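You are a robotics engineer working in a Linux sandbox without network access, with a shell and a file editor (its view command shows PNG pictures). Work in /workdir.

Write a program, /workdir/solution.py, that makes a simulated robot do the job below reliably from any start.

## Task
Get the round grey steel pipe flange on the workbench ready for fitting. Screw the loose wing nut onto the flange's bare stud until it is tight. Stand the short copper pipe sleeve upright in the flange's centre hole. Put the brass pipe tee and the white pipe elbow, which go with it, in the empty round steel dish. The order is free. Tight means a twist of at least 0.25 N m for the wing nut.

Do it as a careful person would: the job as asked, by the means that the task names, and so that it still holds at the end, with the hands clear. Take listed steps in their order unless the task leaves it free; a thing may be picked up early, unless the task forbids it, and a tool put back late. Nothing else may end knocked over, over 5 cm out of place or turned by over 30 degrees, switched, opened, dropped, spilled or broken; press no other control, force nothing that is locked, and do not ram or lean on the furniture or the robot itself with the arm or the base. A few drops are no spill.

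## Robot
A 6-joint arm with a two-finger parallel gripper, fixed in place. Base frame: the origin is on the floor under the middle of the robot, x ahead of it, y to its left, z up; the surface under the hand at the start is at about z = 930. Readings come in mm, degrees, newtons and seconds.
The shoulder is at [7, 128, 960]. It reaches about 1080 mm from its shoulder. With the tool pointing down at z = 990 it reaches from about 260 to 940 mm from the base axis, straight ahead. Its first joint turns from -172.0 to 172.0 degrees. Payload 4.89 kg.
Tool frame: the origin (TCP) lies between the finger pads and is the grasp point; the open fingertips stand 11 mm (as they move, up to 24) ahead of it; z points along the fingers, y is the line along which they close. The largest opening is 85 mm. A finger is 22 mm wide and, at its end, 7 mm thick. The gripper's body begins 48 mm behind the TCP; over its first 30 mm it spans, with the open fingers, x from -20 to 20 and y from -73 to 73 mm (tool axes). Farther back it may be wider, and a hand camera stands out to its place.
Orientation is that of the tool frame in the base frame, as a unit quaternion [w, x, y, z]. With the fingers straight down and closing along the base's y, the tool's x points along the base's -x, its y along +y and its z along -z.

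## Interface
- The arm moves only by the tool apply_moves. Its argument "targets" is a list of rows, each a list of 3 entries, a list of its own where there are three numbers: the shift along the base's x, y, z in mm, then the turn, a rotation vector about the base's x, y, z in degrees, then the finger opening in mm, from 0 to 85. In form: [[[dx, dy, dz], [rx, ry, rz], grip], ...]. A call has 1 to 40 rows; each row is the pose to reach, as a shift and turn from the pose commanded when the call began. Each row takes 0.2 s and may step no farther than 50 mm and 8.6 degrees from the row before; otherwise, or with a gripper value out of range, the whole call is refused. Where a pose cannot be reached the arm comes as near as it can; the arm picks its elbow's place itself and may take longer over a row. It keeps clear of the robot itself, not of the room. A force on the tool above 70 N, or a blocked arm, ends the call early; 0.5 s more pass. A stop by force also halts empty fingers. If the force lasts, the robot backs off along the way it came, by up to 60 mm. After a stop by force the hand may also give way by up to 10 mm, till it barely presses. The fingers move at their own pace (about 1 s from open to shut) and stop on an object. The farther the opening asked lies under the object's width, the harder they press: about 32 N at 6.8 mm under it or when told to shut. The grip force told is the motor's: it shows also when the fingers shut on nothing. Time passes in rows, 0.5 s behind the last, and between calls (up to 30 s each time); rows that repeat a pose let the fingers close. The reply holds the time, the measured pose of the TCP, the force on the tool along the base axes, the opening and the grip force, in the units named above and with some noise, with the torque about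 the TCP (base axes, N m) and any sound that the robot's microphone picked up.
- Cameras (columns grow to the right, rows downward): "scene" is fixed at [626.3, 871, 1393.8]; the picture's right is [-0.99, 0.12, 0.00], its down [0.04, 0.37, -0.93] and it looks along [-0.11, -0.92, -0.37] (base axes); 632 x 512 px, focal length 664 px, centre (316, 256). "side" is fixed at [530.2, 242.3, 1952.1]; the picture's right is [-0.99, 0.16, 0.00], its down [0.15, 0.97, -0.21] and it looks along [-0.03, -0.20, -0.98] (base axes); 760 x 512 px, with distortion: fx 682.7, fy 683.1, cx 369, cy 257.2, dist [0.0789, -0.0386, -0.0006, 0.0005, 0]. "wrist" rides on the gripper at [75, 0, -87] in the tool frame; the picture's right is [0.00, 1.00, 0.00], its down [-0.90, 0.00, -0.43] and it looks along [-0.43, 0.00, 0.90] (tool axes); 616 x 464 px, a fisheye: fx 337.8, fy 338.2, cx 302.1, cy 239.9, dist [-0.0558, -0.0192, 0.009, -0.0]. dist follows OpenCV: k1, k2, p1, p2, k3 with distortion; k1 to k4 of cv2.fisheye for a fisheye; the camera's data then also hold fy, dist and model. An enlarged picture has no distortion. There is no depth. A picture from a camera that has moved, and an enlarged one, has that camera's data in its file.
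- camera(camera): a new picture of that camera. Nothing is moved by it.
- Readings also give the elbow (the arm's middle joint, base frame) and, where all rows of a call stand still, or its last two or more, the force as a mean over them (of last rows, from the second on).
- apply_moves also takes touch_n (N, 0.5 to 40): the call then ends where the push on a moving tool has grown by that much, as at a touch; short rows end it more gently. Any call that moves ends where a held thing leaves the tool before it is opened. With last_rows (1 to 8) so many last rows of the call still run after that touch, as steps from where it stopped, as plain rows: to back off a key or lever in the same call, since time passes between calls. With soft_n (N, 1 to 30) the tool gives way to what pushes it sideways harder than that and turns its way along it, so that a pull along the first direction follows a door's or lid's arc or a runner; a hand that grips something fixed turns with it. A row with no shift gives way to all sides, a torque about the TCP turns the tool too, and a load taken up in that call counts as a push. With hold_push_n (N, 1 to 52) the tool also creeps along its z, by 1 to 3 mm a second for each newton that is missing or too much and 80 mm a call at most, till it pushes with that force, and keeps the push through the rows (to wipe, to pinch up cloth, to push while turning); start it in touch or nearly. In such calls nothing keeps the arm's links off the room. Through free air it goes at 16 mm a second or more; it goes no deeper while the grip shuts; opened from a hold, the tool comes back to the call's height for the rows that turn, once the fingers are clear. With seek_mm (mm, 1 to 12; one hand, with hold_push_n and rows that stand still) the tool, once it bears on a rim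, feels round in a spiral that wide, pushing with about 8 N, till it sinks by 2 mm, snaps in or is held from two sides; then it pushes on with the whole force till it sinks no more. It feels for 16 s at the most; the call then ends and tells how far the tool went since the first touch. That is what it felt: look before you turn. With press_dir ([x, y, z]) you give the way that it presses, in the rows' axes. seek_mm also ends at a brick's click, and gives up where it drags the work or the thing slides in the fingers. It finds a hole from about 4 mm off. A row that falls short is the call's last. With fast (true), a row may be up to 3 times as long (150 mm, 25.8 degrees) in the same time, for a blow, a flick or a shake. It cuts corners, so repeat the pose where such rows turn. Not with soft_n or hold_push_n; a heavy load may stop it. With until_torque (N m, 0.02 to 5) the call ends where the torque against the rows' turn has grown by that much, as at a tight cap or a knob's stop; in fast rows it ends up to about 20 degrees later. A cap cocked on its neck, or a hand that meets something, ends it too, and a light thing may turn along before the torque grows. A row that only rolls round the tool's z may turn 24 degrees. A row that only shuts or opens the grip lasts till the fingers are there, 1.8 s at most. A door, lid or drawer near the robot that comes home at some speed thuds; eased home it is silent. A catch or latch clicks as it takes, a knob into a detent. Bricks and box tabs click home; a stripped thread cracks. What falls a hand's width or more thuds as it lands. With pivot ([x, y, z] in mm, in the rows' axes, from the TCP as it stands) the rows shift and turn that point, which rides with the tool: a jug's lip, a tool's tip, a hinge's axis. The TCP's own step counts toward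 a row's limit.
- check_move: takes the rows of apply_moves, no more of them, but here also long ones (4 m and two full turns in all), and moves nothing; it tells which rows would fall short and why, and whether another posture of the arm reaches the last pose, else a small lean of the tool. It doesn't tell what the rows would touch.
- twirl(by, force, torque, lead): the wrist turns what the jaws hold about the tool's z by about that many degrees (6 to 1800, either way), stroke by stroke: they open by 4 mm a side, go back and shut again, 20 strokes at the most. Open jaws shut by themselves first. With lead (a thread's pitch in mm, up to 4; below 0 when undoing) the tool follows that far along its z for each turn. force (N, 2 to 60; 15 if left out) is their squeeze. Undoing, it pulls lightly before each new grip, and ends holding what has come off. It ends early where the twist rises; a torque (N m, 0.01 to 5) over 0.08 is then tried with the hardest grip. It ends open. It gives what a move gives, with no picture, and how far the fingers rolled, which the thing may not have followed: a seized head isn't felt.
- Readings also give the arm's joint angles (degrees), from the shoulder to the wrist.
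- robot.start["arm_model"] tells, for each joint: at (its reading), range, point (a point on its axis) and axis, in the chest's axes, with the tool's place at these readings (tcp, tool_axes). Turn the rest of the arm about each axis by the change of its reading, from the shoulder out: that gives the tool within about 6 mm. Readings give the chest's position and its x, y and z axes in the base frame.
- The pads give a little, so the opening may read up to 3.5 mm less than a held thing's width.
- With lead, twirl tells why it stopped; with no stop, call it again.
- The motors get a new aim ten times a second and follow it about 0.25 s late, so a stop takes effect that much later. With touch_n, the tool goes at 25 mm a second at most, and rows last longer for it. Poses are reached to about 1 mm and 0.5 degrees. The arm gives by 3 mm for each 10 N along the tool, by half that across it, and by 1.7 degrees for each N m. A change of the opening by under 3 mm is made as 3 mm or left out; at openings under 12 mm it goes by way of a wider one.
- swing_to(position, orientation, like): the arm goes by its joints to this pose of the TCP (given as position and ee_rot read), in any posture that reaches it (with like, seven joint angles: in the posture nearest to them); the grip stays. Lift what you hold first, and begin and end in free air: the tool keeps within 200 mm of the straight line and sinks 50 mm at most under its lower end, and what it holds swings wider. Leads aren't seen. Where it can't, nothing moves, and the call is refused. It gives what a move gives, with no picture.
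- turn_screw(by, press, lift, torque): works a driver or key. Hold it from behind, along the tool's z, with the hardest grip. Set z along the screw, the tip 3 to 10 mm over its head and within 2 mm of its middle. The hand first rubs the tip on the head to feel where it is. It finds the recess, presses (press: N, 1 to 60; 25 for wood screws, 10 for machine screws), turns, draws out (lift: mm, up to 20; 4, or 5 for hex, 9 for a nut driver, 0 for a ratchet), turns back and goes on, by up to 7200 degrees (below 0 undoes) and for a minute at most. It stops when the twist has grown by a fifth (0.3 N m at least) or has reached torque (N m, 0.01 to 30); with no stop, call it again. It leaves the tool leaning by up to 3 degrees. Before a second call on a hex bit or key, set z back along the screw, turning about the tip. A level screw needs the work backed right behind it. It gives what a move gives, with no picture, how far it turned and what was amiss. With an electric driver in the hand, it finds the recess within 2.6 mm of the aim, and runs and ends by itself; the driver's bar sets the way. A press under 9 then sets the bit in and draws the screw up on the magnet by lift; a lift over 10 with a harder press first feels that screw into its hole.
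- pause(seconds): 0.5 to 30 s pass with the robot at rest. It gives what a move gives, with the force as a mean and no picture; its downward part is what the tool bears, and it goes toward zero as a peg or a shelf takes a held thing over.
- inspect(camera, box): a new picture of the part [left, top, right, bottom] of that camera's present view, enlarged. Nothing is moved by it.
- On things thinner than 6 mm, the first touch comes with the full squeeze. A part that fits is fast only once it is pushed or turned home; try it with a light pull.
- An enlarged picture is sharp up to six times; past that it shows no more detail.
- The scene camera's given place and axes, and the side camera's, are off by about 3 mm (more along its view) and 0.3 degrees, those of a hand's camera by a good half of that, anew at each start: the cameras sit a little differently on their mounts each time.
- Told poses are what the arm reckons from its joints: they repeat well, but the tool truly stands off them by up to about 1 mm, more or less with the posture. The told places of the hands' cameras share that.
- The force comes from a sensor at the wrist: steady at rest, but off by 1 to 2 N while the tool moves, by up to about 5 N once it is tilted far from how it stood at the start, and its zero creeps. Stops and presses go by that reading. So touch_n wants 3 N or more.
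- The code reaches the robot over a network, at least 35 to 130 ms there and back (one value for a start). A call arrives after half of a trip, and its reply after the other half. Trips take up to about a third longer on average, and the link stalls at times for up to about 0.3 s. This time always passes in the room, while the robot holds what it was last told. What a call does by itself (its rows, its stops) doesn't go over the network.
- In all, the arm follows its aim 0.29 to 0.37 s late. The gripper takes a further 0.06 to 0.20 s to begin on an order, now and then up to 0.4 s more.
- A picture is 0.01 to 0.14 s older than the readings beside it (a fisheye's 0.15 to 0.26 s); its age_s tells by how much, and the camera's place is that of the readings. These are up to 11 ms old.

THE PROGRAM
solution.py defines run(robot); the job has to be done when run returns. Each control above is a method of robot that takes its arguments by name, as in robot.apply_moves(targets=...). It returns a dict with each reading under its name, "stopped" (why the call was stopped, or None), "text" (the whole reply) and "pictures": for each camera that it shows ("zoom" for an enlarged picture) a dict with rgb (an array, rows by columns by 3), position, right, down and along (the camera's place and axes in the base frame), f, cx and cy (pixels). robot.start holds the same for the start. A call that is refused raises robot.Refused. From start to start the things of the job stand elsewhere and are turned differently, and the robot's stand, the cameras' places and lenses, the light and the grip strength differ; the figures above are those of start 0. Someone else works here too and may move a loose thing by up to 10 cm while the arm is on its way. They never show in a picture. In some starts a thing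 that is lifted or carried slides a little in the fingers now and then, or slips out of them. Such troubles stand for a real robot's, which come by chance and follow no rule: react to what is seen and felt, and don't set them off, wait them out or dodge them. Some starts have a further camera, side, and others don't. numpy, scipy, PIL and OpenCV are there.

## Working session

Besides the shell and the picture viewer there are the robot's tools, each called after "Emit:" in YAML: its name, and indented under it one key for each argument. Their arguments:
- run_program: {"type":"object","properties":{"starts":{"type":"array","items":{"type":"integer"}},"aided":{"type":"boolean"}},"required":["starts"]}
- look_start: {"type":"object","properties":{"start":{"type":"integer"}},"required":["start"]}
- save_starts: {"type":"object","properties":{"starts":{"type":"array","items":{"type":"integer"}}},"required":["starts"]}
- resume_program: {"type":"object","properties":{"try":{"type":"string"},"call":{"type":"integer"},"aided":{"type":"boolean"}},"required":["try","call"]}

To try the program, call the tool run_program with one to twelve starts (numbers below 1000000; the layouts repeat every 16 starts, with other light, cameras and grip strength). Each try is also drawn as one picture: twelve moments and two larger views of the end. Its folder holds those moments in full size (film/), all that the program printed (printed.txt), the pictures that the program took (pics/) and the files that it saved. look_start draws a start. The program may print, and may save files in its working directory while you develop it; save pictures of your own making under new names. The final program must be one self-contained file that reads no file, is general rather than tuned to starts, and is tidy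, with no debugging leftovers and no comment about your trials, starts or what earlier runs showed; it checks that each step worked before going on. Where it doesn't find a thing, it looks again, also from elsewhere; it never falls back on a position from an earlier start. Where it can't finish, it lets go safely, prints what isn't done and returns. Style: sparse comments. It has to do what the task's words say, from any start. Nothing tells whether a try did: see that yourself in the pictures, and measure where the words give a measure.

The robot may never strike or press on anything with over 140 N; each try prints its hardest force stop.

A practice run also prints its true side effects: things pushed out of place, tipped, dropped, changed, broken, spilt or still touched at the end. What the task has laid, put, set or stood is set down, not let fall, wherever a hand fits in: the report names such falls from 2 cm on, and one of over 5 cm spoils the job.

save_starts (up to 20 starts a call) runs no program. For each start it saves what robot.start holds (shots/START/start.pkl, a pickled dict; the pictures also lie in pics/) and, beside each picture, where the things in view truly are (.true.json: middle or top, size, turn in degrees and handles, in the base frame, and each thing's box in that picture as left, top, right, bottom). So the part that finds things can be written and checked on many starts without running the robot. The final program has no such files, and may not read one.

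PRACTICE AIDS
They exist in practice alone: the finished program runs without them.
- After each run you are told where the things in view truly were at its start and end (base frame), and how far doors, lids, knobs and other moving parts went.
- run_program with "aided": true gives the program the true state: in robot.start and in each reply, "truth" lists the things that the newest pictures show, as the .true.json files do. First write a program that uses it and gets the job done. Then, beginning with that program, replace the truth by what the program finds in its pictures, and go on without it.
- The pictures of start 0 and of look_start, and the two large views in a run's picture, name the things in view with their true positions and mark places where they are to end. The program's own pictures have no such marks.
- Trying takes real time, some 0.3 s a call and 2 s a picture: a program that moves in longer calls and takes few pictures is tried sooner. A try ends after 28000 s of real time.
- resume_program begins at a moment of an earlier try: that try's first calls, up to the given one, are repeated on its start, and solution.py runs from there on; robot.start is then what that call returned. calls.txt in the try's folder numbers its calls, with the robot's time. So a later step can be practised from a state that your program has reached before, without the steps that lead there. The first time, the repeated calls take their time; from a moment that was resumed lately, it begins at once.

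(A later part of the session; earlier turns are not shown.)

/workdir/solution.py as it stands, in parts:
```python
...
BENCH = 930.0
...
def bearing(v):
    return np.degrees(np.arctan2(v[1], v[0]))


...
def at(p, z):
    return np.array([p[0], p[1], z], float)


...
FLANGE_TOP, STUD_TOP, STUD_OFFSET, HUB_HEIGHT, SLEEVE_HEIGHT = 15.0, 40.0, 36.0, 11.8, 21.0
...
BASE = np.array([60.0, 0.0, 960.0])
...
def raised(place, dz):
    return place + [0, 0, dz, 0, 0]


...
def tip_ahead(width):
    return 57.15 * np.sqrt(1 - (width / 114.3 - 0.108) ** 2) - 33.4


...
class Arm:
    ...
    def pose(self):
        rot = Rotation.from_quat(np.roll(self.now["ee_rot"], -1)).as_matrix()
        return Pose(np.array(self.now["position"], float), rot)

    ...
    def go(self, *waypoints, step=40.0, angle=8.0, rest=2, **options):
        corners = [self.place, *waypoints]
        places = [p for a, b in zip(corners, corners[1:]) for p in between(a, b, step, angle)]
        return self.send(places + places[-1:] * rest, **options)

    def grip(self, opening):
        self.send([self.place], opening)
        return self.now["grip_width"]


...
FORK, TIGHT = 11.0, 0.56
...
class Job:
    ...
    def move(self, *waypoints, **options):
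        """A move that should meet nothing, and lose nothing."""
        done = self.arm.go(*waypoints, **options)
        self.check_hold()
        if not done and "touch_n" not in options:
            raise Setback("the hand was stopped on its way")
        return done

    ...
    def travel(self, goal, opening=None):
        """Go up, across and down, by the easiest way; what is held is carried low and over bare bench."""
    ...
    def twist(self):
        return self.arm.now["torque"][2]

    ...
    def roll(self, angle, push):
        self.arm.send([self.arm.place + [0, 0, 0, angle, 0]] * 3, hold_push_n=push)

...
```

View /workdir/runs/031_start201/film.png

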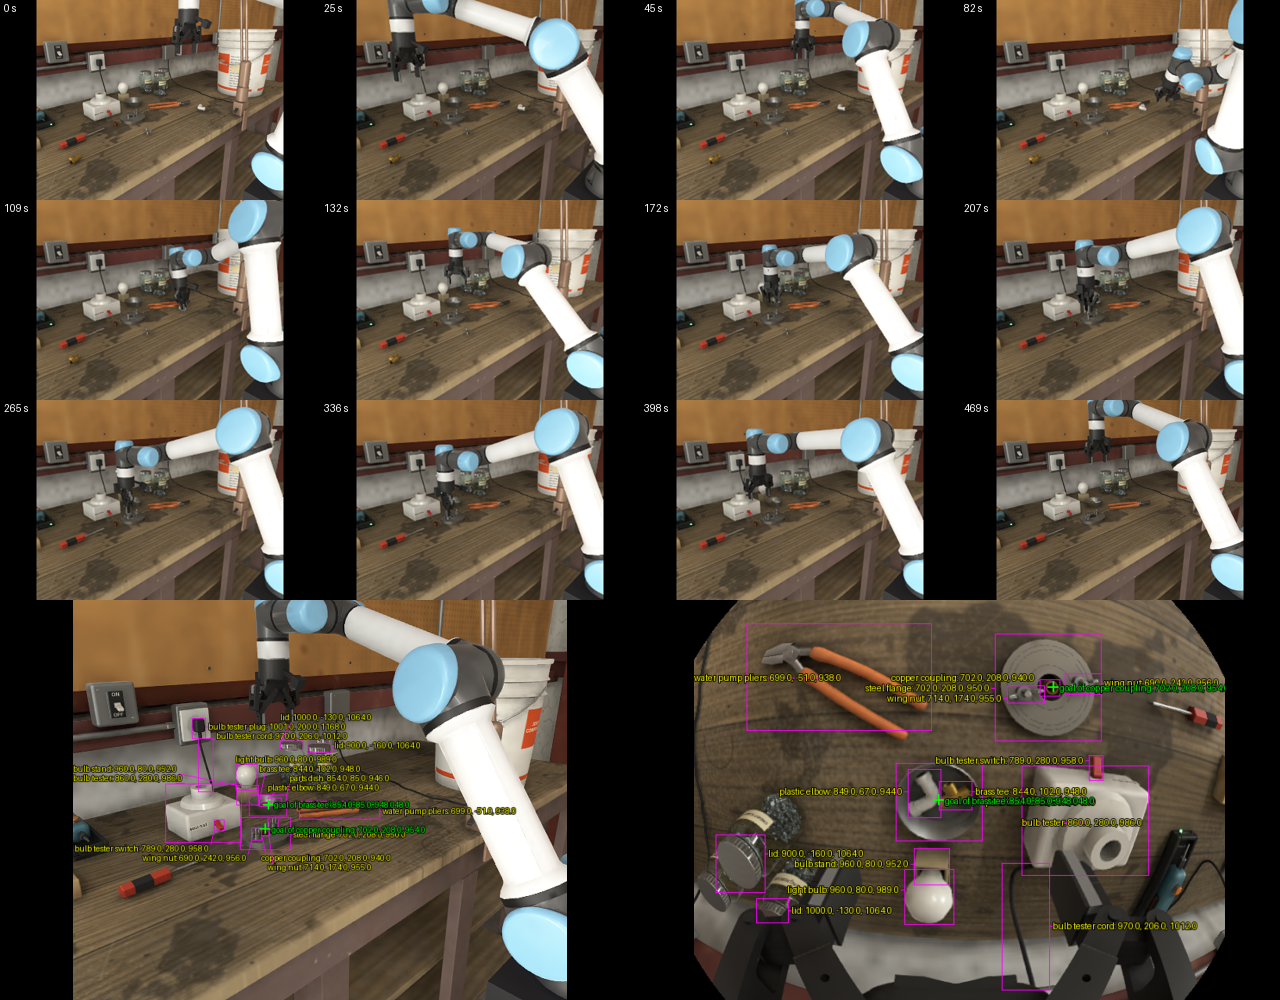

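```bash
cd /workdir && md5sum solution.py && cat dev/a_geom.py dev/b_vision.py dev/c_arm.py dev/d_job.py | md5sum && ls runs | tail -12 && ls runs/031_start201 && tail -40 runs/031_start201/calls.txt | cut -c1-220
```

```text
63e813704e0fd1a60a0a8ccb24180665  solution.py
63e813704e0fd1a60a0a8ccb24180665  -
030_start111
030_start127
030_start128
030_start130
031_start200
031_start201
031_start202
031_start203
031_start204
031_start205
031_start206
031_start207
calls.txt
film
film.png
pics
printed.txt
solution.py
183 398.1 s inspect
184 402.9 s apply_moves
185 403.0 s inspect
186 407.5 s apply_moves
187 407.6 s inspect
188 411.4 s apply_moves
189 411.5 s inspect
190 412.7 s apply_moves
191 415.1 s apply_moves
192 416.4 s apply_moves
193 417.8 s apply_moves
194 419.4 s apply_moves
195 423.6 s apply_moves
196 423.8 s inspect
197 424.5 s inspect
198 426.4 s apply_moves
199 429.4 s apply_moves
200 430.5 s apply_moves
201 432.5 s apply_moves
202 438.6 s apply_moves
203 438.7 s inspect
204 440.7 s apply_moves
205 440.8 s inspect
206 443.7 s apply_moves
207 443.8 s inspect
208 445.8 s apply_moves
209 445.9 s inspect
210 448.0 s apply_moves
211 448.1 s inspect
212 450.1 s apply_moves
213 450.2 s inspect
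214 453.2 s apply_moves
215 453.3 s inspect
216 458.0 s apply_moves
217 458.1 s inspect
218 463.0 s apply_moves
219 463.1 s inspect
220 465.1 s apply_moves
221 465.2 s inspect
222 469.3 s apply_moves
```

Emit:
run_program:
  starts: [208,209,210,211,212,213,214,215]
  aided: false

```text
start 208: the program ran to its end; ended at 478 s after 236 calls; force stops 0; side effects: none; picture: runs/032_start208/film.png
truly, at the start (base frame, mm): steel flange middle [643.0, 205.0, 950.0], turned -91.0 degrees; copper coupling middle [511.0, 234.0, 940.0], turned 148.0 degrees; plastic elbow middle [440.0, -59.0, 940.0], turned -107.0 degrees; parts dish middle [820.0, -78.0, 946.0], turned 161.0 degrees; brass tee middle [531.0, 159.0, 938.0], turned 163.0 degrees; wing nut middle [490.0, 200.0, 940.0], turned 180.0 degrees
truly, at the end (base frame, mm): steel flange middle [643.0, 205.0, 950.0], turned -93.0 degrees; copper coupling middle [643.0, 205.0, 940.0], turned -126.0 degrees; plastic elbow middle [829.0, -63.0, 944.0], turned -74.0 degrees; parts dish middle [820.0, -78.0, 946.0], turned 161.0 degrees; brass tee middle [811.0, -93.0, 942.0], turned 27.0 degrees; wing nut middle [645.0, 241.0, 955.0], turned -93.0 degrees; wing nut middle [641.0, 169.0, 955.0], turned -93.0 degrees; bulb tester switch middle [738.0, 230.0, 958.0], turned to -0.0 degrees (shut 0.0, open 50.0); bulb tester middle [810.0, 230.0, 986.0], turned -90.0 degrees; cross-head screwdriver middle [630.0, 410.0, 942.0], turned -85.0 degrees; bulb tester plug middle [951.0, 150.0, 1168.0], turned -90.0 degrees; bulb tester cord middle [919.0, 156.0, 1012.0]; cordless screwdriver bit middle [891.0, 490.0, 964.0], turned to -0.0 degrees (shut 0.0, open 360.0); right wood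 screw middle [720.0, 610.0, 975.0], slid to 0.0 (shut 0.0, open 20.0); light bulb middle [910.0, 30.0, 989.0], turned 180.0 degrees; cordless screwdriver trigger middle [940.0, 490.0, 992.0], slid to -0.0 (shut 0.0, open 4.0)
truly, parts that move: bulb tester switch turns from 0 (shut) to 50 (open) degrees: -0 at the start, -0 to -0 on the way, -0 at the end; drafting lamp post turns from -60 (shut) to 60 (open) degrees: 0 at the start, 0 to 0 on the way, 0 at the end; drafting lamp switch turns from 0 (shut) to 50 (open) degrees: -0 at the start, -0 to -0 on the way, -0 at the end; right wood screw slides from 0 (shut) to 20 (open) mm: 0 at the start, 0 to 0 on the way, 0 at the end; middle wood screw slides from 0 (shut) to 20 (open) mm: 0 at the start, 0 to 0 on the way, 0 at the end; left wood screw slides from 0 (shut) to 20 (open) mm: 0 at the start, 0 to 0 on the way, 0 at the end; right nail slides from 0 (shut) to 26 (open) mm: 0 at the start, 0 to 0 on the way, 0 at the end; cordless screwdriver bit turns from 0 (shut) to 360 (open) degrees: -0 at the start, -0 to -0 on the way, -0 at the end
Setback: the nut slipped out.
All done.

start 209: the program ran to its end; ended at 409 s after 214 calls; force stops 0; side effects: none; picture: runs/032_start209/film.png
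truly, at the start (base frame, mm): steel flange middle [691.0, 163.0, 950.0], turned -162.0 degrees; copper coupling middle [433.0, 180.0, 940.0], turned 23.0 degrees; plastic elbow middle [388.0, 79.0, 940.0], turned -144.0 degrees; parts dish middle [860.0, 20.0, 946.0], turned -180.0 degrees; brass tee middle [404.0, 413.0, 938.0], turned -160.0 degrees; drafting lamp post middle [387.0, -220.0, 1198.0], turned to 0.0 degrees (shut -60.0, open 60.0); drafting lamp switch middle [375.0, -171.0, 960.0], turned to -0.0 degrees (shut 0.0, open 50.0); water pump pliers middle [699.0, -51.0, 938.0], turned -120.0 degrees; wing nut middle [657.0, 152.0, 955.0], turned -162.0 degrees; wing nut middle [540.0, 250.0, 940.0], turned -180.0 degrees; joint compound pail bail middle [575.0, -493.0, 1177.0], turned to -0.0 degrees (shut 0.0, open 248.0); lid middle [900.0, -160.0, 1064.0], turned -100.0 degrees
truly, at the end (base frame, mm): steel flange middle [691.0, 163.0, 950.0], turned -162.0 degrees; copper coupling middle [690.0, 163.0, 940.0], turned 36.0 degrees; plastic elbow middle [859.0, 3.0, 944.0], turned 138.0 degrees; parts dish middle [859.0, 22.0, 946.0], turned -180.0 degrees; brass tee middle [850.0, 39.0, 946.0], turned 121.0 degrees; bulb tester plug middle [1001.0, 200.0, 1168.0], turned -90.0 degrees; wing nut middle [725.0, 175.0, 956.0], turned -156.0 degrees; light bulb middle [960.0, 80.0, 989.0], turned 180.0 degrees; wing nut middle [656.0, 152.0, 955.0], turned -162.0 degrees; bulb tester cord middle [969.0, 206.0, 1012.0]; bulb tester switch middle [788.0, 280.0, 958.0], turned to -0.0 degrees (shut 0.0, open 50.0); bulb tester middle [860.0, 280.0, 986.0], turned -90.0 degrees; water pump pliers middle [699.0, -51.0, 938.0], turned -120.0 degrees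; bulb stand middle [960.0, 80.0, 952.0], turned -180.0 degrees; lid middle [900.0, -160.0, 1064.0], turned -100.0 degrees; lid middle [1000.0, -130.0, 1064.0], turned -100.0 degrees
truly, parts that move: drafting lamp post turns from -60 (shut) to 60 (open) degrees: 0 at the start, 0 to 0 on the way, 0 at the end; drafting lamp switch turns from 0 (shut) to 50 (open) degrees: -0 at the start, -0 to -0 on the way, -0 at the end; joint compound pail bail turns from 0 (shut) to 248 (open) degrees: -0 at the start, -0 to -0 on the way, -0 at the end; bulb tester switch turns from 0 (shut) to 50 (open) degrees: -0 at the start, -0 to -0 on the way, -0 at the end; right wood screw slides from 0 (shut) to 20 (open) mm: 0 at the start, 0 to 0 on the way, 0 at the end; middle wood screw slides from 0 (shut) to 20 (open) mm: 0 at the start, 0 to 0 on the way, 0 at the end; left wood screw slides from 0 (shut) to 20 (open) mm: 0 at the start, 0 to 0 on the way, 0 at the end; cordless screwdriver bit turns from 0 (shut) to 360 (open) degrees: -0 at the start, -0 to -0 on the way, -0 at the end
All done.

start 210: the program ran to its end; ended at 466 s after 233 calls; force stops 0; side effects: none; picture: runs/032_start210/film.png
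truly, at the start (base frame, mm): steel flange middle [770.0, 130.0, 950.0], turned -90.0 degrees; copper coupling middle [499.0, -49.0, 940.0], turned 149.0 degrees; plastic elbow middle [615.0, 63.0, 940.0], turned 154.0 degrees; parts dish middle [910.0, -30.0, 946.0], turned -180.0 degrees; brass tee middle [458.0, 344.0, 938.0], turned 46.0 degrees; drafting lamp post middle [437.0, -270.0, 1198.0], turned to 0.0 degrees (shut -60.0, open 60.0); drafting lamp switch middle [425.0, -221.0, 960.0], turned to -0.0 degrees (shut 0.0, open 50.0); water pump pliers middle [749.0, -101.0, 938.0], turned -120.0 degrees; wing nut middle [590.0, 200.0, 940.0], turned -180.0 degrees
truly, at the end (base frame, mm): steel flange middle [770.0, 130.0, 950.0], turned -92.0 degrees; copper coupling middle [770.0, 129.0, 940.0], turned -113.0 degrees; plastic elbow middle [910.0, -44.0, 944.0], turned 136.0 degrees; parts dish middle [910.0, -30.0, 946.0], turned -180.0 degrees; brass tee middle [903.0, -10.0, 947.0], turned -55.0 degrees; wing nut middle [768.0, 94.0, 955.0], turned -92.0 degrees; wing nut middle [771.0, 166.0, 955.0], turned -112.0 degrees; bulb tester plug middle [1051.0, 150.0, 1168.0], turned -90.0 degrees; bulb tester switch middle [838.0, 230.0, 958.0], turned to -0.0 degrees (shut 0.0, open 50.0); bulb tester middle [910.0, 230.0, 986.0], turned -90.0 degrees; bulb tester cord middle [1019.0, 156.0, 1012.0]; light bulb middle [1010.0, 30.0, 989.0], turned 180.0 degrees; water pump pliers middle [749.0, -101.0, 938.0], turned -120.0 degrees; bulb stand middle [1010.0, 30.0, 952.0], turned -180.0 degrees; lid middle [950.0, -210.0, 1064.0], turned -100.0 degrees; glass jar middle [950.0, -210.0, 999.0], turned -100.0 degrees
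truly, parts that move: drafting lamp post turns from -60 (shut) to 60 (open) degrees: 0 at the start, 0 to 0 on the way, 0 at the end; drafting lamp switch turns from 0 (shut) to 50 (open) degrees: -0 at the start, -0 to -0 on the way, -0 at the end; bulb tester switch turns from 0 (shut) to 50 (open) degrees: -0 at the start, -0 to -0 on the way, -0 at the end; right wood screw slides from 0 (shut) to 20 (open) mm: 0 at the start, 0 to 0 on the way, 0 at the end; middle wood screw slides from 0 (shut) to 20 (open) mm: 0 at the start, 0 to 0 on the way, 0 at the end; left wood screw slides from 0 (shut) to 20 (open) mm: 0 at the start, 0 to 0 on the way, 0 at the end; cordless screwdriver bit turns from 0 (shut) to 360 (open) degrees: -0 at the start, -0 to -0 on the way, -0 at the end; middle nail slides from 0 (shut) to 26 (open) mm: 0 at the start, 0 to 0 on the way, 0 at the end
All done.

start 211: the program ran to its end; ended at 433 s after 220 calls; force stops 0; side effects: none; picture: runs/032_start211/film.png
truly, at the start (base frame, mm): steel flange middle [637.0, 249.0, 950.0], turned -120.0 degrees; copper coupling middle [527.0, 345.0, 940.0], turned -98.0 degrees; plastic elbow middle [421.0, 103.0, 940.0], turned 105.0 degrees; parts dish middle [810.0, 20.0, 946.0], turned -180.0 degrees; brass tee middle [435.0, 496.0, 938.0], turned 70.0 degrees; drafting lamp post middle [337.0, -220.0, 1198.0], turned to 0.0 degrees (shut -60.0, open 60.0); wing nut middle [490.0, 250.0, 940.0], turned -180.0 degrees; wing nut middle [619.0, 218.0, 955.0], turned -120.0 degrees; drafting lamp switch middle [325.0, -171.0, 960.0], turned to -0.0 degrees (shut 0.0, open 50.0); water pump pliers middle [649.0, -51.0, 938.0], turned -120.0 degrees
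truly, at the end (base frame, mm): steel flange middle [637.0, 249.0, 950.0], turned -121.0 degrees; copper coupling middle [637.0, 249.0, 940.0], turned -27.0 degrees; plastic elbow middle [811.0, 2.0, 944.0], turned 140.0 degrees; parts dish middle [810.0, 20.0, 946.0], turned -180.0 degrees; brass tee middle [805.0, 37.0, 945.0], turned -100.0 degrees; wing nut middle [655.0, 280.0, 955.0], turned -121.0 degrees; wing nut middle [618.0, 218.0, 955.0], turned -121.0 degrees; bulb tester switch middle [738.0, 280.0, 958.0], turned to -0.0 degrees (shut 0.0, open 50.0); bulb tester middle [810.0, 280.0, 986.0], turned -90.0 degrees; bulb tester plug middle [951.0, 200.0, 1168.0], turned -90.0 degrees; bench light switch middle [939.0, 400.0, 1234.0], turned to -0.0 degrees (shut 0.0, open 50.0); cross-head screwdriver middle [630.0, 460.0, 942.0], turned -85.0 degrees; bulb tester cord middle [919.0, 206.0, 1012.0]; light bulb middle [910.0, 80.0, 989.0], turned 180.0 degrees; water pump pliers middle [649.0, -51.0, 938.0], turned -120.0 degrees; bulb stand middle [910.0, 80.0, 952.0], turned -180.0 degrees
truly, parts that move: drafting lamp post turns from -60 (shut) to 60 (open) degrees: 0 at the start, 0 to 0 on the way, 0 at the end; drafting lamp switch turns from 0 (shut) to 50 (open) degrees: -0 at the start, -0 to -0 on the way, -0 at the end; bulb tester switch turns from 0 (shut) to 50 (open) degrees: -0 at the start, -0 to -0 on the way, -0 at the end; right wood screw slides from 0 (shut) to 20 (open) mm: 0 at the start, 0 to 0 on the way, 0 at the end; middle wood screw slides from 0 (shut) to 20 (open) mm: 0 at the start, 0 to 0 on the way, 0 at the end; left wood screw slides from 0 (shut) to 20 (open) mm: 0 at the start, 0 to 0 on the way, 0 at the end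; bench light switch turns from 0 (shut) to 50 (open) degrees: -0 at the start, -0 to -0 on the way, -0 at the end; cordless screwdriver bit turns from 0 (shut) to 360 (open) degrees: -0 at the start, -0 to -0 on the way, -0 at the end
All done.

start 212: the program ran to its end; ended at 466 s after 219 calls; force stops 0; side effects: none; picture: runs/032_start212/film.png
truly, at the start (base frame, mm): steel flange middle [712.0, 253.0, 950.0], turned -138.0 degrees; copper coupling middle [502.0, 295.0, 940.0], turned -162.0 degrees; plastic elbow middle [426.0, -76.0, 940.0], turned 58.0 degrees; parts dish middle [910.0, 20.0, 946.0], turned 180.0 degrees; brass tee middle [502.0, 464.0, 938.0], turned -121.0 degrees; drafting lamp post middle [437.0, -220.0, 1198.0], turned to 0.0 degrees (shut -60.0, open 60.0); wing nut middle [590.0, 250.0, 940.0], turned 180.0 degrees
truly, at the end (base frame, mm): steel flange middle [712.0, 252.0, 950.0], turned -139.0 degrees; copper coupling middle [712.0, 252.0, 940.0], turned -131.0 degrees; plastic elbow middle [913.0, 2.0, 944.0], turned 145.0 degrees; parts dish middle [910.0, 20.0, 946.0], turned -180.0 degrees; brass tee middle [901.0, 33.0, 942.0], turned -105.0 degrees; wing nut middle [739.0, 276.0, 955.0], turned -154.0 degrees; bulb tester switch middle [839.0, 280.0, 958.0], turned to -0.0 degrees (shut 0.0, open 50.0); bulb tester middle [910.0, 280.0, 986.0], turned -90.0 degrees; wing nut middle [685.0, 229.0, 955.0], turned -139.0 degrees; bulb tester plug middle [1051.0, 200.0, 1168.0], turned -90.0 degrees; bulb tester cord middle [1020.0, 206.0, 1012.0]; cross-head screwdriver middle [730.0, 460.0, 942.0], turned -85.0 degrees; light bulb middle [1010.0, 80.0, 989.0], turned 180.0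 degrees; bulb stand middle [1010.0, 80.0, 952.0], turned 180.0 degrees; water pump pliers middle [749.0, -51.0, 938.0], turned -120.0 degrees; cordless screwdriver bit middle [991.0, 540.0, 964.0], turned to -0.0 degrees (shut 0.0, open 360.0)
truly, parts that move: drafting lamp post turns from -60 (shut) to 60 (open) degrees: 0 at the start, 0 to 0 on the way, 0 at the end; drafting lamp switch turns from 0 (shut) to 50 (open) degrees: -0 at the start, -0 to -0 on the way, -0 at the end; bulb tester switch turns from 0 (shut) to 50 (open) degrees: -0 at the start, -0 to -0 on the way, -0 at the end; right wood screw slides from 0 (shut) to 20 (open) mm: 0 at the start, 0 to 0 on the way, 0 at the end; middle wood screw slides from 0 (shut) to 20 (open) mm: 0 at the start, 0 to 0 on the way, 0 at the end; left wood screw slides from 0 (shut) to 20 (open) mm: 0 at the start, 0 to 0 on the way, 0 at the end; cordless screwdriver bit turns from 0 (shut) to 360 (open) degrees: -0 at the start, -0 to -0 on the way, -0 at the end; cordless screwdriver trigger slides from 0 (shut) to 4 (open) mm: -0 at the start, -0 to -0 on the way, -0 at the end
All done.

start 213: the program ran to its end; ended at 447 s after 213 calls; force stops 0; side effects: none; picture: runs/032_start213/film.png
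truly, at the start (base frame, mm): steel flange middle [704.0, 234.0, 950.0], turned -64.0 degrees; copper coupling middle [372.0, 217.0, 940.0], turned 72.0 degrees; plastic elbow middle [377.0, 123.0, 940.0], turned -94.0 degrees; parts dish middle [860.0, 20.0, 946.0], turned 180.0 degrees; brass tee middle [535.0, 555.0, 938.0], turned -161.0 degrees; wing nut middle [540.0, 250.0, 940.0], turned 180.0 degrees
truly, at the end (base frame, mm): steel flange middle [704.0, 234.0, 950.0], turned -65.0 degrees; copper coupling middle [703.0, 235.0, 940.0], turned 5.0 degrees; plastic elbow middle [860.0, 38.0, 944.0], turned -45.0 degrees; parts dish middle [859.0, 19.0, 946.0], turned -180.0 degrees; brass tee middle [853.0, 3.0, 942.0], turned 54.0 degrees; wing nut middle [719.0, 201.0, 955.0], turned -65.0 degrees; water pump pliers middle [699.0, -51.0, 938.0], turned -120.0 degrees; wing nut middle [688.0, 266.0, 955.0], turned -65.0 degrees; bulb tester switch middle [789.0, 280.0, 958.0], turned to -0.0 degrees (shut 0.0, open 50.0); bulb tester middle [860.0, 280.0, 986.0], turned -90.0 degrees; bulb tester plug middle [1001.0, 200.0, 1168.0], turned -90.0 degrees; light bulb middle [960.0, 80.0, 989.0], turned 180.0 degrees; lid middle [900.0, -160.0, 1064.0], turned -100.0 degrees; bulb tester cord middle [970.0, 206.0, 1012.0]; drafting lamp post middle [387.0, -220.0, 1198.0], turned to 0.0 degrees (shut -60.0, open 60.0); bulb stand middle [960.0, 80.0, 952.0], turned 180.0 degrees
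truly, parts that move: drafting lamp post turns from -60 (shut) to 60 (open) degrees: 0 at the start, 0 to 0 on the way, 0 at the end; drafting lamp switch turns from 0 (shut) to 50 (open) degrees: -0 at the start, -0 to -0 on the way, -0 at the end; bulb tester switch turns from 0 (shut) to 50 (open) degrees: -0 at the start, -0 to -0 on the way, -0 at the end; right wood screw slides from 0 (shut) to 20 (open) mm: 0 at the start, 0 to 0 on the way, 0 at the end; middle wood screw slides from 0 (shut) to 20 (open) mm: 0 at the start, 0 to 0 on the way, 0 at the end; left wood screw slides from 0 (shut) to 20 (open) mm: 0 at the start, 0 to 0 on the way, 0 at the end; cordless screwdriver bit turns from 0 (shut) to 360 (open) degrees: -0 at the start, -0 to -0 on the way, -0 at the end; right nail slides from 0 (shut) to 26 (open) mm: 0 at the start, 0 to 0 on the way, 0 at the end
All done.

start 214: the program ran to its end; ended at 395 s after 211 calls; force stops 0; side effects: none; picture: runs/032_start214/film.png
truly, at the start (base frame, mm): steel flange middle [690.0, 159.0, 950.0], turned 70.0 degrees; copper coupling middle [437.0, 99.0, 940.0], turned -66.0 degrees; plastic elbow middle [423.0, -22.0, 940.0], turned 127.0 degrees; parts dish middle [860.0, 20.0, 946.0], turned 180.0 degrees; brass tee middle [494.0, 190.0, 938.0], turned -141.0 degrees; drafting lamp post middle [387.0, -220.0, 1198.0], turned to 0.0 degrees (shut -60.0, open 60.0); wing nut middle [540.0, 250.0, 940.0], turned 180.0 degrees; wing nut middle [703.0, 192.0, 955.0], turned 70.0 degrees; drafting lamp switch middle [375.0, -172.0, 960.0], turned to -0.0 degrees (shut 0.0, open 50.0); water pump pliers middle [699.0, -51.0, 938.0], turned -120.0 degrees
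truly, at the end (base frame, mm): steel flange middle [690.0, 159.0, 950.0], turned 69.0 degrees; copper coupling middle [690.0, 159.0, 940.0], turned -3.0 degrees; plastic elbow middle [863.0, 3.0, 944.0], turned 135.0 degrees; parts dish middle [863.0, 22.0, 946.0], turned -179.0 degrees; brass tee middle [869.0, 38.0, 942.0], turned -125.0 degrees; bulb tester plug middle [1001.0, 200.0, 1168.0], turned -90.0 degrees; wing nut middle [677.0, 125.0, 955.0], turned 69.0 degrees; light bulb middle [960.0, 80.0, 989.0], turned 180.0 degrees; wing nut middle [703.0, 192.0, 955.0], turned 69.0 degrees; bulb tester cord middle [970.0, 206.0, 1012.0]; bulb tester switch middle [789.0, 280.0, 958.0], turned to -0.0 degrees (shut 0.0, open 50.0); bulb tester middle [860.0, 280.0, 986.0], turned -90.0 degrees; water pump pliers middle [699.0, -51.0, 938.0], turned -120.0 degrees; bulb stand middle [960.0, 80.0, 952.0], turned 180.0 degrees; lid middle [900.0, -160.0, 1064.0], turned -100.0 degrees; lid middle [1000.0, -130.0, 1064.0], turned -100.0 degrees
truly, parts that move: drafting lamp post turns from -60 (shut) to 60 (open) degrees: 0 at the start, 0 to 0 on the way, 0 at the end; drafting lamp switch turns from 0 (shut) to 50 (open) degrees: -0 at the start, -0 to -0 on the way, -0 at the end; bulb tester switch turns from 0 (shut) to 50 (open) degrees: -0 at the start, -0 to -0 on the way, -0 at the end; right wood screw slides from 0 (shut) to 20 (open) mm: 0 at the start, 0 to 0 on the way, 0 at the end; middle wood screw slides from 0 (shut) to 20 (open) mm: 0 at the start, 0 to 0 on the way, 0 at the end; left wood screw slides from 0 (shut) to 20 (open) mm: 0 at the start, 0 to 0 on the way, 0 at the end; right nail slides from 0 (shut) to 26 (open) mm: 0 at the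 start, 0 to 0 on the way, 0 at the end; cordless screwdriver bit turns from 0 (shut) to 360 (open) degrees: -0 at the start, -0 to -0 on the way, -0 at the end
All done.

start 215: the program ran to its end; ended at 568 s after 306 calls; force stops 0; side effects: none; picture: runs/032_start215/film.png
truly, at the start (base frame, mm): steel flange middle [691.0, 213.0, 950.0], turned -44.0 degrees; copper coupling middle [518.0, 32.0, 940.0], turned 102.0 degrees; plastic elbow middle [378.0, -59.0, 940.0], turned 6.0 degrees; parts dish middle [864.0, 39.0, 946.0], turned 93.0 degrees; brass tee middle [485.0, 263.0, 938.0], turned -68.0 degrees; drafting lamp post middle [387.0, -220.0, 1198.0], turned to 0.0 degrees (shut -60.0, open 60.0); water pump pliers middle [699.0, -51.0, 938.0], turned -120.0 degrees; wing nut middle [717.0, 188.0, 955.0], turned -44.0 degrees; drafting lamp switch middle [375.0, -171.0, 960.0], turned to -0.0 degrees (shut 0.0, open 50.0); wing nut middle [540.0, 250.0, 940.0], turned -180.0 degrees; lid middle [900.0, -160.0, 1064.0], turned -100.0 degrees; bulb tester switch middle [788.0, 280.0, 958.0], turned to -0.0 degrees (shut 0.0, open 50.0); glass jar middle [900.0, -160.0, 999.0], turned -100.0 degrees
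truly, at the end (base frame, mm): steel flange middle [691.0, 213.0, 950.0], turned -45.0 degrees; copper coupling middle [691.0, 214.0, 940.0], turned 59.0 degrees; plastic elbow middle [863.0, 55.0, 944.0], turned -42.0 degrees; parts dish middle [863.0, 37.0, 946.0], turned 93.0 degrees; brass tee middle [862.0, 21.0, 942.0], turned 55.0 degrees; bulb tester plug middle [1001.0, 200.0, 1168.0], turned -90.0 degrees; bulb tester switch middle [788.0, 280.0, 958.0], turned to -0.0 degrees (shut 0.0, open 50.0); bulb tester middle [860.0, 280.0, 986.0], turned -90.0 degrees; wing nut middle [717.0, 188.0, 955.0], turned -45.0 degrees; wing nut middle [666.0, 239.0, 955.0], turned -60.0 degrees; bulb tester cord middle [969.0, 206.0, 1012.0]; light bulb middle [960.0, 80.0, 989.0], turned 180.0 degrees; bulb stand middle [960.0, 80.0, 952.0], turned -180.0 degrees; cross-head screwdriver middle [680.0, 460.0, 942.0], turned -85.0 degrees; cordless screwdriver bit middle [941.0, 540.0, 964.0], turned to -0.0 degrees (shut 0.0, open 360.0); water pump pliers middle [699.0, -51.0, 938.0], turned -120.0 degrees
truly, parts that move: drafting lamp post turns from -60 (shut) to 60 (open) degrees: 0 at the start, 0 to 0 on the way, 0 at the end; drafting lamp switch turns from 0 (shut) to 50 (open) degrees: -0 at the start, -0 to -0 on the way, -0 at the end; bulb tester switch turns from 0 (shut) to 50 (open) degrees: -0 at the start, -0 to -0 on the way, -0 at the end; right wood screw slides from 0 (shut) to 20 (open) mm: 0 at the start, 0 to 0 on the way, 0 at the end; middle wood screw slides from 0 (shut) to 20 (open) mm: 0 at the start, 0 to 0 on the way, 0 at the end; left wood screw slides from 0 (shut) to 20 (open) mm: 0 at the start, 0 to 0 on the way, 0 at the end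; right nail slides from 0 (shut) to 26 (open) mm: 0 at the start, 0 to 0 on the way, 0 at the end; cordless screwdriver bit turns from 0 (shut) to 360 (open) degrees: -0 at the start, -0 to -0 on the way, -0 at the end
Setback: the tee has moved.
Setback: the tee slipped out.
Setback: the nut slipped out.
All done.
```

View /workdir/runs/032_start215/film.png

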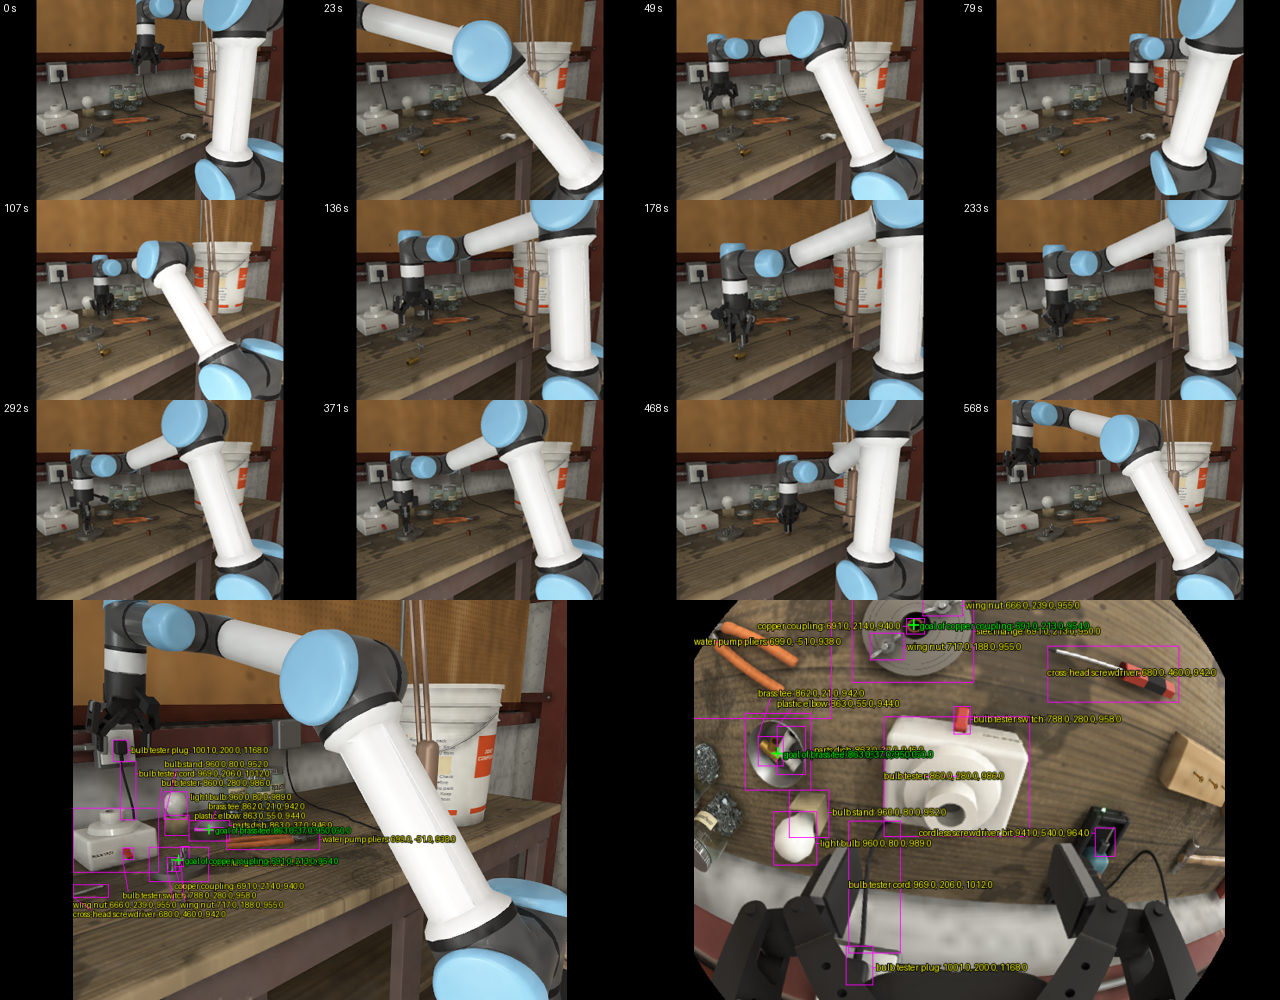

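```bash
cd /workdir && cp solution.py dev/final_solution.py && ls dev && for f in dev/z_*.py; do echo "== $f"; wc -l $f; done; grep -l -i "break\|undo\|loosen" dev/*.py; for r in 031_start201 032_start209 031_start203 032_start210 032_start214; do tail -1 runs/$r/calls.txt; done
```

```text
E.pkl
a_geom.py
b_vision.py
base.py
build.sh
c_arm.py
d_job.py
final_solution.py
motion.py
mz.py
proj.py
t_cal.py
t_cal2.py
t_cand.py
t_col.py
t_hull.py
t_lamp.py
t_match.py
t_post.py
t_post2.py
t_post3.py
t_space.py
t_sum.py
t_tz.py
tv.py
util.py
z_debug.py
z_test.py
z_undo.py
== dev/z_debug.py
72 dev/z_debug.py
== dev/z_test.py
35 dev/z_test.py
== dev/z_undo.py
10 dev/z_undo.py
dev/d_job.py
dev/final_solution.py
dev/t_tz.py
dev/z_test.py
222 469.3 s apply_moves
214 408.6 s apply_moves
219 411.7 s apply_moves
233 466.1 s apply_moves
211 395.1 s apply_moves
```

```bash
cd /workdir && cat dev/z_undo.py; echo ------; cat dev/z_test.py; echo ------; cat dev/t_tz.py; grep -n "" runs/032_start209/calls.txt | sed -n 1,6p
```

```text
def run(robot):
    print(robot.start["text"])
    arm = Arm(robot)
    for w in (36, 32, 29, 0):
        arm.grip(w); print(w, arm.now["text"].replace("\n", " | ")[:330])
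    p = robot.camera(camera="wrist")["pictures"]["wrist"]
    q = robot.inspect(camera="scene", box=[300, 150, 480, 300])["pictures"]["zoom"]
    cv2.imwrite("both.png", np.hstack([p["rgb"], cv2.resize(q["rgb"], (560, 464))])[:, :, ::-1])
------


def run(robot):
    job = Job(_Spy(robot).fix()); arm = job.arm
    job.get_bearings()
    rng = np.random.default_rng(int(job.things["flange"].pos[0]) + 1)
    def tr(name):
        o = _near(name, job.things[name].pos); return o and ((np.array(o["centre"]) - job.things["flange"].pos) @ job.things["flange"].rot, o["tilt"])
    dead = set()
    for name in ["nut"] * 7:
        if name in dead: continue
        for k in range(3):
            try:
                job.locate("flange"); job.locate(name); job.fetch_upright(name)
                break
            except Setback as e:
                print(name, "SETBACK", e, "p", _S["n"]); job.recover()
        else:
            dead.add(name); continue
        p = job.things["flange"].pos + rng.uniform(20, 66) * heading(rng.uniform(0, 360))
        try: job.travel(job.with_part_over(p, CARRY_HEIGHT, rng.uniform(-60, 60), rng.uniform(0, 15) * rng.choice([-1, 1])))
        except Setback as e:
            job.recover(); continue
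        job.things[name], job.hold = job.held(), None
        arm.grip(45); robot.pause(seconds=2); job.recover()
        ok = job.attempt(job.locate, name); n = _S["n"]
        print(name, "dropped", tr(name), "found" if ok else "LOST", ok and "up %.1f s %.2f" % (ok.rot[2, 2], ok.score), "p", n)
        if not ok: dead.add(name); continue
        for k in range(3):
            try:
                job.locate(name); job.pick(name); job.park(); break
            except Setback as e:
                print(name, "SETBACK", e, "p", _S["n"]); job.recover()
        else:
            dead.add(name)
------
import sys,re
for d in sys.argv[1:]:
    L=open(d+'/log.txt').read().split('\n')
    ks=[i for i,l in enumerate(L) if l.endswith('tighten')]
    for k in ks:
        out=[]
        for l in L[k-1:k]+L[k+1:k+30]:
            if 'hold' not in l: break
            out.append('%s@%s'%(re.search(r'Tz (-?[\d.]+)',l).group(1)[1:],re.search(r'yaw (-?\d+)',l).group(1)))
        print(d[5:],' '.join(out), "")
1:1 2.9 s apply_moves
2:2 3.0 s camera
3:3 5.4 s apply_moves
4:4 5.5 s camera
5:5 6.0 s inspect
6:6 8.6 s inspect
```

```bash
cd /workdir && cat > dev/z_break.py <<'EOF'


def run(robot):
    x, y, wings = NUT
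    job = Job(robot); arm = job.arm
    stud = np.array([x, y, BENCH])
    seated = BENCH + FLANGE_TOP + HUB_HEIGHT + tip_ahead(FORK)
    high = bearing(stud - BASE) + 45
    place = np.r_[at(stud, seated + 22), high - (high - wings) % 180, 0]
    job.travel(place, FORK)
    zero = job.twist()
    job.move(np.r_[at(stud, seated - 4), place[3:]], step=3, touch_n=4)
    print("level above seat %.1f" % (arm.pose.pos[2] - seated))
    arm.grip(0)
    job.roll(0, 48)
    out = []
    for _ in range(30):
        job.roll(2, 48)
        out.append("%.2f" % (zero - job.twist()))
    print("undoing twist per 2 deg:", " ".join(out))
    arm.go(np.r_[arm.pose.pos, arm.place[3:]]); arm.grip(24)
    arm.go(raised(arm.place, 120), opening=85)
EOF
cat > dev/mk_break.sh <<'EOF'
#!/bin/sh
cd /workdir; cat dev/final_solution.py dev/z_break.py > solution.py; echo "NUT = ($1, $2, $3)" >> solution.py
EOF
chmod +x dev/mk_break.sh; dev/mk_break.sh 725 175 -156; tail -3 solution.py
```

```text
    arm.go(np.r_[arm.pose.pos, arm.place[3:]]); arm.grip(24)
    arm.go(raised(arm.place, 120), opening=85)
NUT = (725, 175, -156)
```

Emit:
resume_program:
  try: "032_start209"
  call: 214
  aided: true

```text
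start 209: the program ran to its end; ended at 462 s after 37 calls; force stops 0; side effects: none; picture: runs/033_start209/film.png
truly, at the start (base frame, mm): steel flange middle [691.0, 163.0, 950.0], turned -162.0 degrees; copper coupling middle [433.0, 180.0, 940.0], turned 23.0 degrees; plastic elbow middle [388.0, 79.0, 940.0], turned -144.0 degrees; parts dish middle [860.0, 20.0, 946.0], turned -180.0 degrees; brass tee middle [404.0, 413.0, 938.0], turned -160.0 degrees; drafting lamp post middle [387.0, -220.0, 1198.0], turned to 0.0 degrees (shut -60.0, open 60.0); drafting lamp switch middle [375.0, -171.0, 960.0], turned to -0.0 degrees (shut 0.0, open 50.0); water pump pliers middle [699.0, -51.0, 938.0], turned -120.0 degrees; wing nut middle [657.0, 152.0, 955.0], turned -162.0 degrees; wing nut middle [540.0, 250.0, 940.0], turned -180.0 degrees; joint compound pail bail middle [575.0, -493.0, 1177.0], turned to -0.0 degrees (shut 0.0, open 248.0); lid middle [900.0, -160.0, 1064.0], turned -100.0 degrees
truly, at the end (base frame, mm): steel flange middle [691.0, 163.0, 950.0], turned -162.0 degrees; copper coupling middle [690.0, 163.0, 940.0], turned 36.0 degrees; plastic elbow middle [859.0, 3.0, 944.0], turned 138.0 degrees; parts dish middle [859.0, 22.0, 946.0], turned -180.0 degrees; brass tee middle [850.0, 39.0, 946.0], turned 121.0 degrees; wing nut middle [725.0, 175.0, 956.0], turned -105.0 degrees; wing nut middle [656.0, 152.0, 955.0], turned -162.0 degrees; bulb tester switch middle [788.0, 280.0, 958.0], turned to -0.0 degrees (shut 0.0, open 50.0); bulb tester middle [860.0, 280.0, 986.0], turned -90.0 degrees; bulb tester cord middle [969.0, 206.0, 1012.0]; water pump pliers middle [699.0, -51.0, 938.0], turned -120.0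 degrees; light bulb middle [960.0, 80.0, 989.0], turned 180.0 degrees; bulb tester plug middle [1001.0, 200.0, 1168.0], turned -90.0 degrees; bulb stand middle [960.0, 80.0, 952.0], turned -180.0 degrees; cross-head screwdriver middle [680.0, 460.0, 942.0], turned -85.0 degrees; lid middle [900.0, -160.0, 1064.0], turned -100.0 degrees
truly, parts that move: drafting lamp post turns from -60 (shut) to 60 (open) degrees: 0 at the start, 0 to 0 on the way, 0 at the end; drafting lamp switch turns from 0 (shut) to 50 (open) degrees: -0 at the start, -0 to -0 on the way, -0 at the end; joint compound pail bail turns from 0 (shut) to 248 (open) degrees: -0 at the start, -0 to -0 on the way, -0 at the end; bulb tester switch turns from 0 (shut) to 50 (open) degrees: -0 at the start, -0 to -0 on the way, -0 at the end; right wood screw slides from 0 (shut) to 20 (open) mm: 0 at the start, 0 to 0 on the way, 0 at the end; middle wood screw slides from 0 (shut) to 20 (open) mm: 0 at the start, 0 to 0 on the way, 0 at the end; left wood screw slides from 0 (shut) to 20 (open) mm: 0 at the start, 0 to 0 on the way, 0 at the end; cordless screwdriver bit turns from 0 (shut) to 360 (open) degrees: -0 at the start, -0 to -0 on the way, -0 at the end
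level above seat -0.0
undoing twist per 2 deg: 0.11 0.22 0.15 0.18 0.32 0.49 0.48 0.48 0.37 0.34 0.31 0.24 0.20 0.17 0.17 0.16 0.18 0.20 0.22 0.21 0.23 0.19 0.16 0.14 0.15 0.15 0.11 0.13 0.09 0.10
```

```bash
cd /workdir && dev/mk_break.sh 690 242 -67; tail -1 solution.py
```

```text
NUT = (690, 242, -67)
```

Emit:
resume_program:
  try: "031_start201"
  call: 222
  aided: true

```text
start 201: the program ran to its end; ended at 527 s after 37 calls; force stops 0; side effects: none; picture: runs/034_start201/film.png
truly, at the start (base frame, mm): steel flange middle [702.0, 208.0, 950.0], turned -70.0 degrees; copper coupling middle [693.0, 310.0, 940.0], turned -27.0 degrees; plastic elbow middle [547.0, -128.0, 940.0], turned 109.0 degrees; parts dish middle [855.0, 85.0, 946.0], turned -92.0 degrees; brass tee middle [563.0, 556.0, 938.0], turned -64.0 degrees; drafting lamp post middle [387.0, -220.0, 1198.0], turned to 0.0 degrees (shut -60.0, open 60.0); wing nut middle [540.0, 250.0, 940.0], turned 180.0 degrees; wing nut middle [715.0, 174.0, 955.0], turned -70.0 degrees; drafting lamp switch middle [375.0, -172.0, 960.0], turned to -0.0 degrees (shut 0.0, open 50.0); water pump pliers middle [699.0, -51.0, 938.0], turned -120.0 degrees
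truly, at the end (base frame, mm): steel flange middle [702.0, 208.0, 950.0], turned -70.0 degrees; copper coupling middle [702.0, 208.0, 940.0], turned 73.0 degrees; plastic elbow middle [849.0, 67.0, 944.0], turned 122.0 degrees; parts dish middle [854.0, 85.0, 946.0], turned -92.0 degrees; brass tee middle [844.0, 102.0, 948.0], turned 120.0 degrees; wing nut middle [690.0, 242.0, 956.0], turned -17.0 degrees; wing nut middle [714.0, 174.0, 955.0], turned -70.0 degrees; bulb tester switch middle [789.0, 280.0, 958.0], turned to -0.0 degrees (shut 0.0, open 50.0); bulb tester middle [860.0, 280.0, 986.0], turned -90.0 degrees; bulb tester cord middle [970.0, 206.0, 1012.0]; cross-head screwdriver middle [680.0, 460.0, 942.0], turned -85.0 degrees; bulb tester plug middle [1001.0, 200.0, 1168.0], turned -90.0 degrees; water pump pliers middle [699.0, -51.0, 938.0], turned -120.0 degrees; light bulb middle [960.0, 80.0, 989.0], turned 180.0 degrees; bulb stand middle [960.0, 80.0, 952.0], turned 180.0 degrees; bench light switch middle [990.0, 400.0, 1234.0], turned to -0.0 degrees (shut 0.0, open 50.0)
truly, parts that move: drafting lamp post turns from -60 (shut) to 60 (open) degrees: 0 at the start, 0 to 0 on the way, 0 at the end; drafting lamp switch turns from 0 (shut) to 50 (open) degrees: -0 at the start, -0 to -0 on the way, -0 at the end; bulb tester switch turns from 0 (shut) to 50 (open) degrees: -0 at the start, -0 to -0 on the way, -0 at the end; right wood screw slides from 0 (shut) to 20 (open) mm: 0 at the start, 0 to 0 on the way, 0 at the end; middle wood screw slides from 0 (shut) to 20 (open) mm: 0 at the start, 0 to 0 on the way, 0 at the end; left wood screw slides from 0 (shut) to 20 (open) mm: 0 at the start, 0 to 0 on the way, 0 at the end; cordless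 screwdriver bit turns from 0 (shut) to 360 (open) degrees: -0 at the start, -0 to -0 on the way, -0 at the end; right nail slides from 0 (shut) to 26 (open) mm: 0 at the start, 0 to 0 on the way, 0 at the end
level above seat 0.7
undoing twist per 2 deg: 0.22 0.20 0.20 0.20 0.38 0.54 0.58 0.50 0.49 0.44 0.32 0.33 0.27 0.22 0.19 0.17 0.15 0.18 0.24 0.18 0.19 0.21 0.22 0.21 0.22 0.18 0.18 0.16 0.14 0.11
```

```bash
cd /workdir && dev/mk_break.sh 677 125 69; tail -1 solution.py
```

```text
NUT = (677, 125, 69)
```

Emit:
resume_program:
  try: "032_start214"
  call: 211
  aided: true

```text
start 214: the program ran to its end; ended at 450 s after 37 calls; force stops 0; side effects: none; picture: runs/035_start214/film.png
truly, at the start (base frame, mm): steel flange middle [690.0, 159.0, 950.0], turned 70.0 degrees; copper coupling middle [437.0, 99.0, 940.0], turned -66.0 degrees; plastic elbow middle [423.0, -22.0, 940.0], turned 127.0 degrees; parts dish middle [860.0, 20.0, 946.0], turned 180.0 degrees; brass tee middle [494.0, 190.0, 938.0], turned -141.0 degrees; drafting lamp post middle [387.0, -220.0, 1198.0], turned to 0.0 degrees (shut -60.0, open 60.0); wing nut middle [540.0, 250.0, 940.0], turned 180.0 degrees; wing nut middle [703.0, 192.0, 955.0], turned 70.0 degrees; drafting lamp switch middle [375.0, -172.0, 960.0], turned to -0.0 degrees (shut 0.0, open 50.0); water pump pliers middle [699.0, -51.0, 938.0], turned -120.0 degrees
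truly, at the end (base frame, mm): steel flange middle [690.0, 159.0, 950.0], turned 69.0 degrees; copper coupling middle [690.0, 159.0, 940.0], turned -3.0 degrees; plastic elbow middle [863.0, 3.0, 944.0], turned 135.0 degrees; parts dish middle [863.0, 22.0, 946.0], turned -179.0 degrees; brass tee middle [869.0, 38.0, 942.0], turned -125.0 degrees; wing nut middle [677.0, 125.0, 956.0], turned 120.0 degrees; wing nut middle [703.0, 192.0, 955.0], turned 69.0 degrees; water pump pliers middle [699.0, -51.0, 938.0], turned -120.0 degrees; bulb tester switch middle [789.0, 280.0, 958.0], turned to -0.0 degrees (shut 0.0, open 50.0); bulb tester middle [860.0, 280.0, 986.0], turned -90.0 degrees; light bulb middle [960.0, 80.0, 989.0], turned 180.0 degrees; bulb tester cord middle [970.0, 206.0, 1012.0]; bulb stand middle [960.0, 80.0, 952.0], turned 180.0 degrees; bulb tester plug middle [1001.0, 200.0, 1168.0], turned -90.0 degrees; glass jar middle [900.0, -160.0, 999.0], turned -100.0 degrees; cross-head screwdriver middle [680.0, 460.0, 942.0], turned -85.0 degrees
truly, parts that move: drafting lamp post turns from -60 (shut) to 60 (open) degrees: 0 at the start, 0 to 0 on the way, 0 at the end; drafting lamp switch turns from 0 (shut) to 50 (open) degrees: -0 at the start, -0 to -0 on the way, -0 at the end; bulb tester switch turns from 0 (shut) to 50 (open) degrees: -0 at the start, -0 to -0 on the way, -0 at the end; right wood screw slides from 0 (shut) to 20 (open) mm: 0 at the start, 0 to 0 on the way, 0 at the end; middle wood screw slides from 0 (shut) to 20 (open) mm: 0 at the start, 0 to 0 on the way, 0 at the end; left wood screw slides from 0 (shut) to 20 (open) mm: 0 at the start, 0 to 0 on the way, 0 at the end; right nail slides from 0 (shut) to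 26 (open) mm: 0 at the start, 0 to 0 on the way, 0 at the end
level above seat 0.4
undoing twist per 2 deg: 0.15 0.20 0.17 0.20 0.35 0.48 0.49 0.49 0.49 0.48 0.43 0.39 0.35 0.25 0.26 0.22 0.17 0.13 0.13 0.14 0.14 0.15 0.12 0.09 0.08 0.12 0.08 0.12 0.10 0.09
```

```bash
cd /workdir && cp dev/final_solution.py solution.py && md5sum solution.py runs/031_start200/solution.py runs/032_start215/solution.py && grep -c "def run" solution.py && grep -nE "NUT =|open\(|pickle|truth" solution.py; tail -12 solution.py
```

```text
63e813704e0fd1a60a0a8ccb24180665  solution.py
63e813704e0fd1a60a0a8ccb24180665  runs/031_start200/solution.py
63e813704e0fd1a60a0a8ccb24180665  runs/032_start215/solution.py
1
        self.travel(min(self.outlooks(), key=lambda p: apart(p, self.arm.place)))


def run(robot):
    job, left = Job(robot), list(TASKS)
    if any(job.attempt(job.get_bearings) for _ in range(3)) or job.space is not None:
        for _ in range(6):
            before, left = left, [name for name in TASKS if not job.finish(name)]
            if not before and not left:
                break
        job.attempt(job.withdraw)
    print("Not done: " + "; ".join(TASKS[name] for name in left) + "." if left else "All done.")
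```

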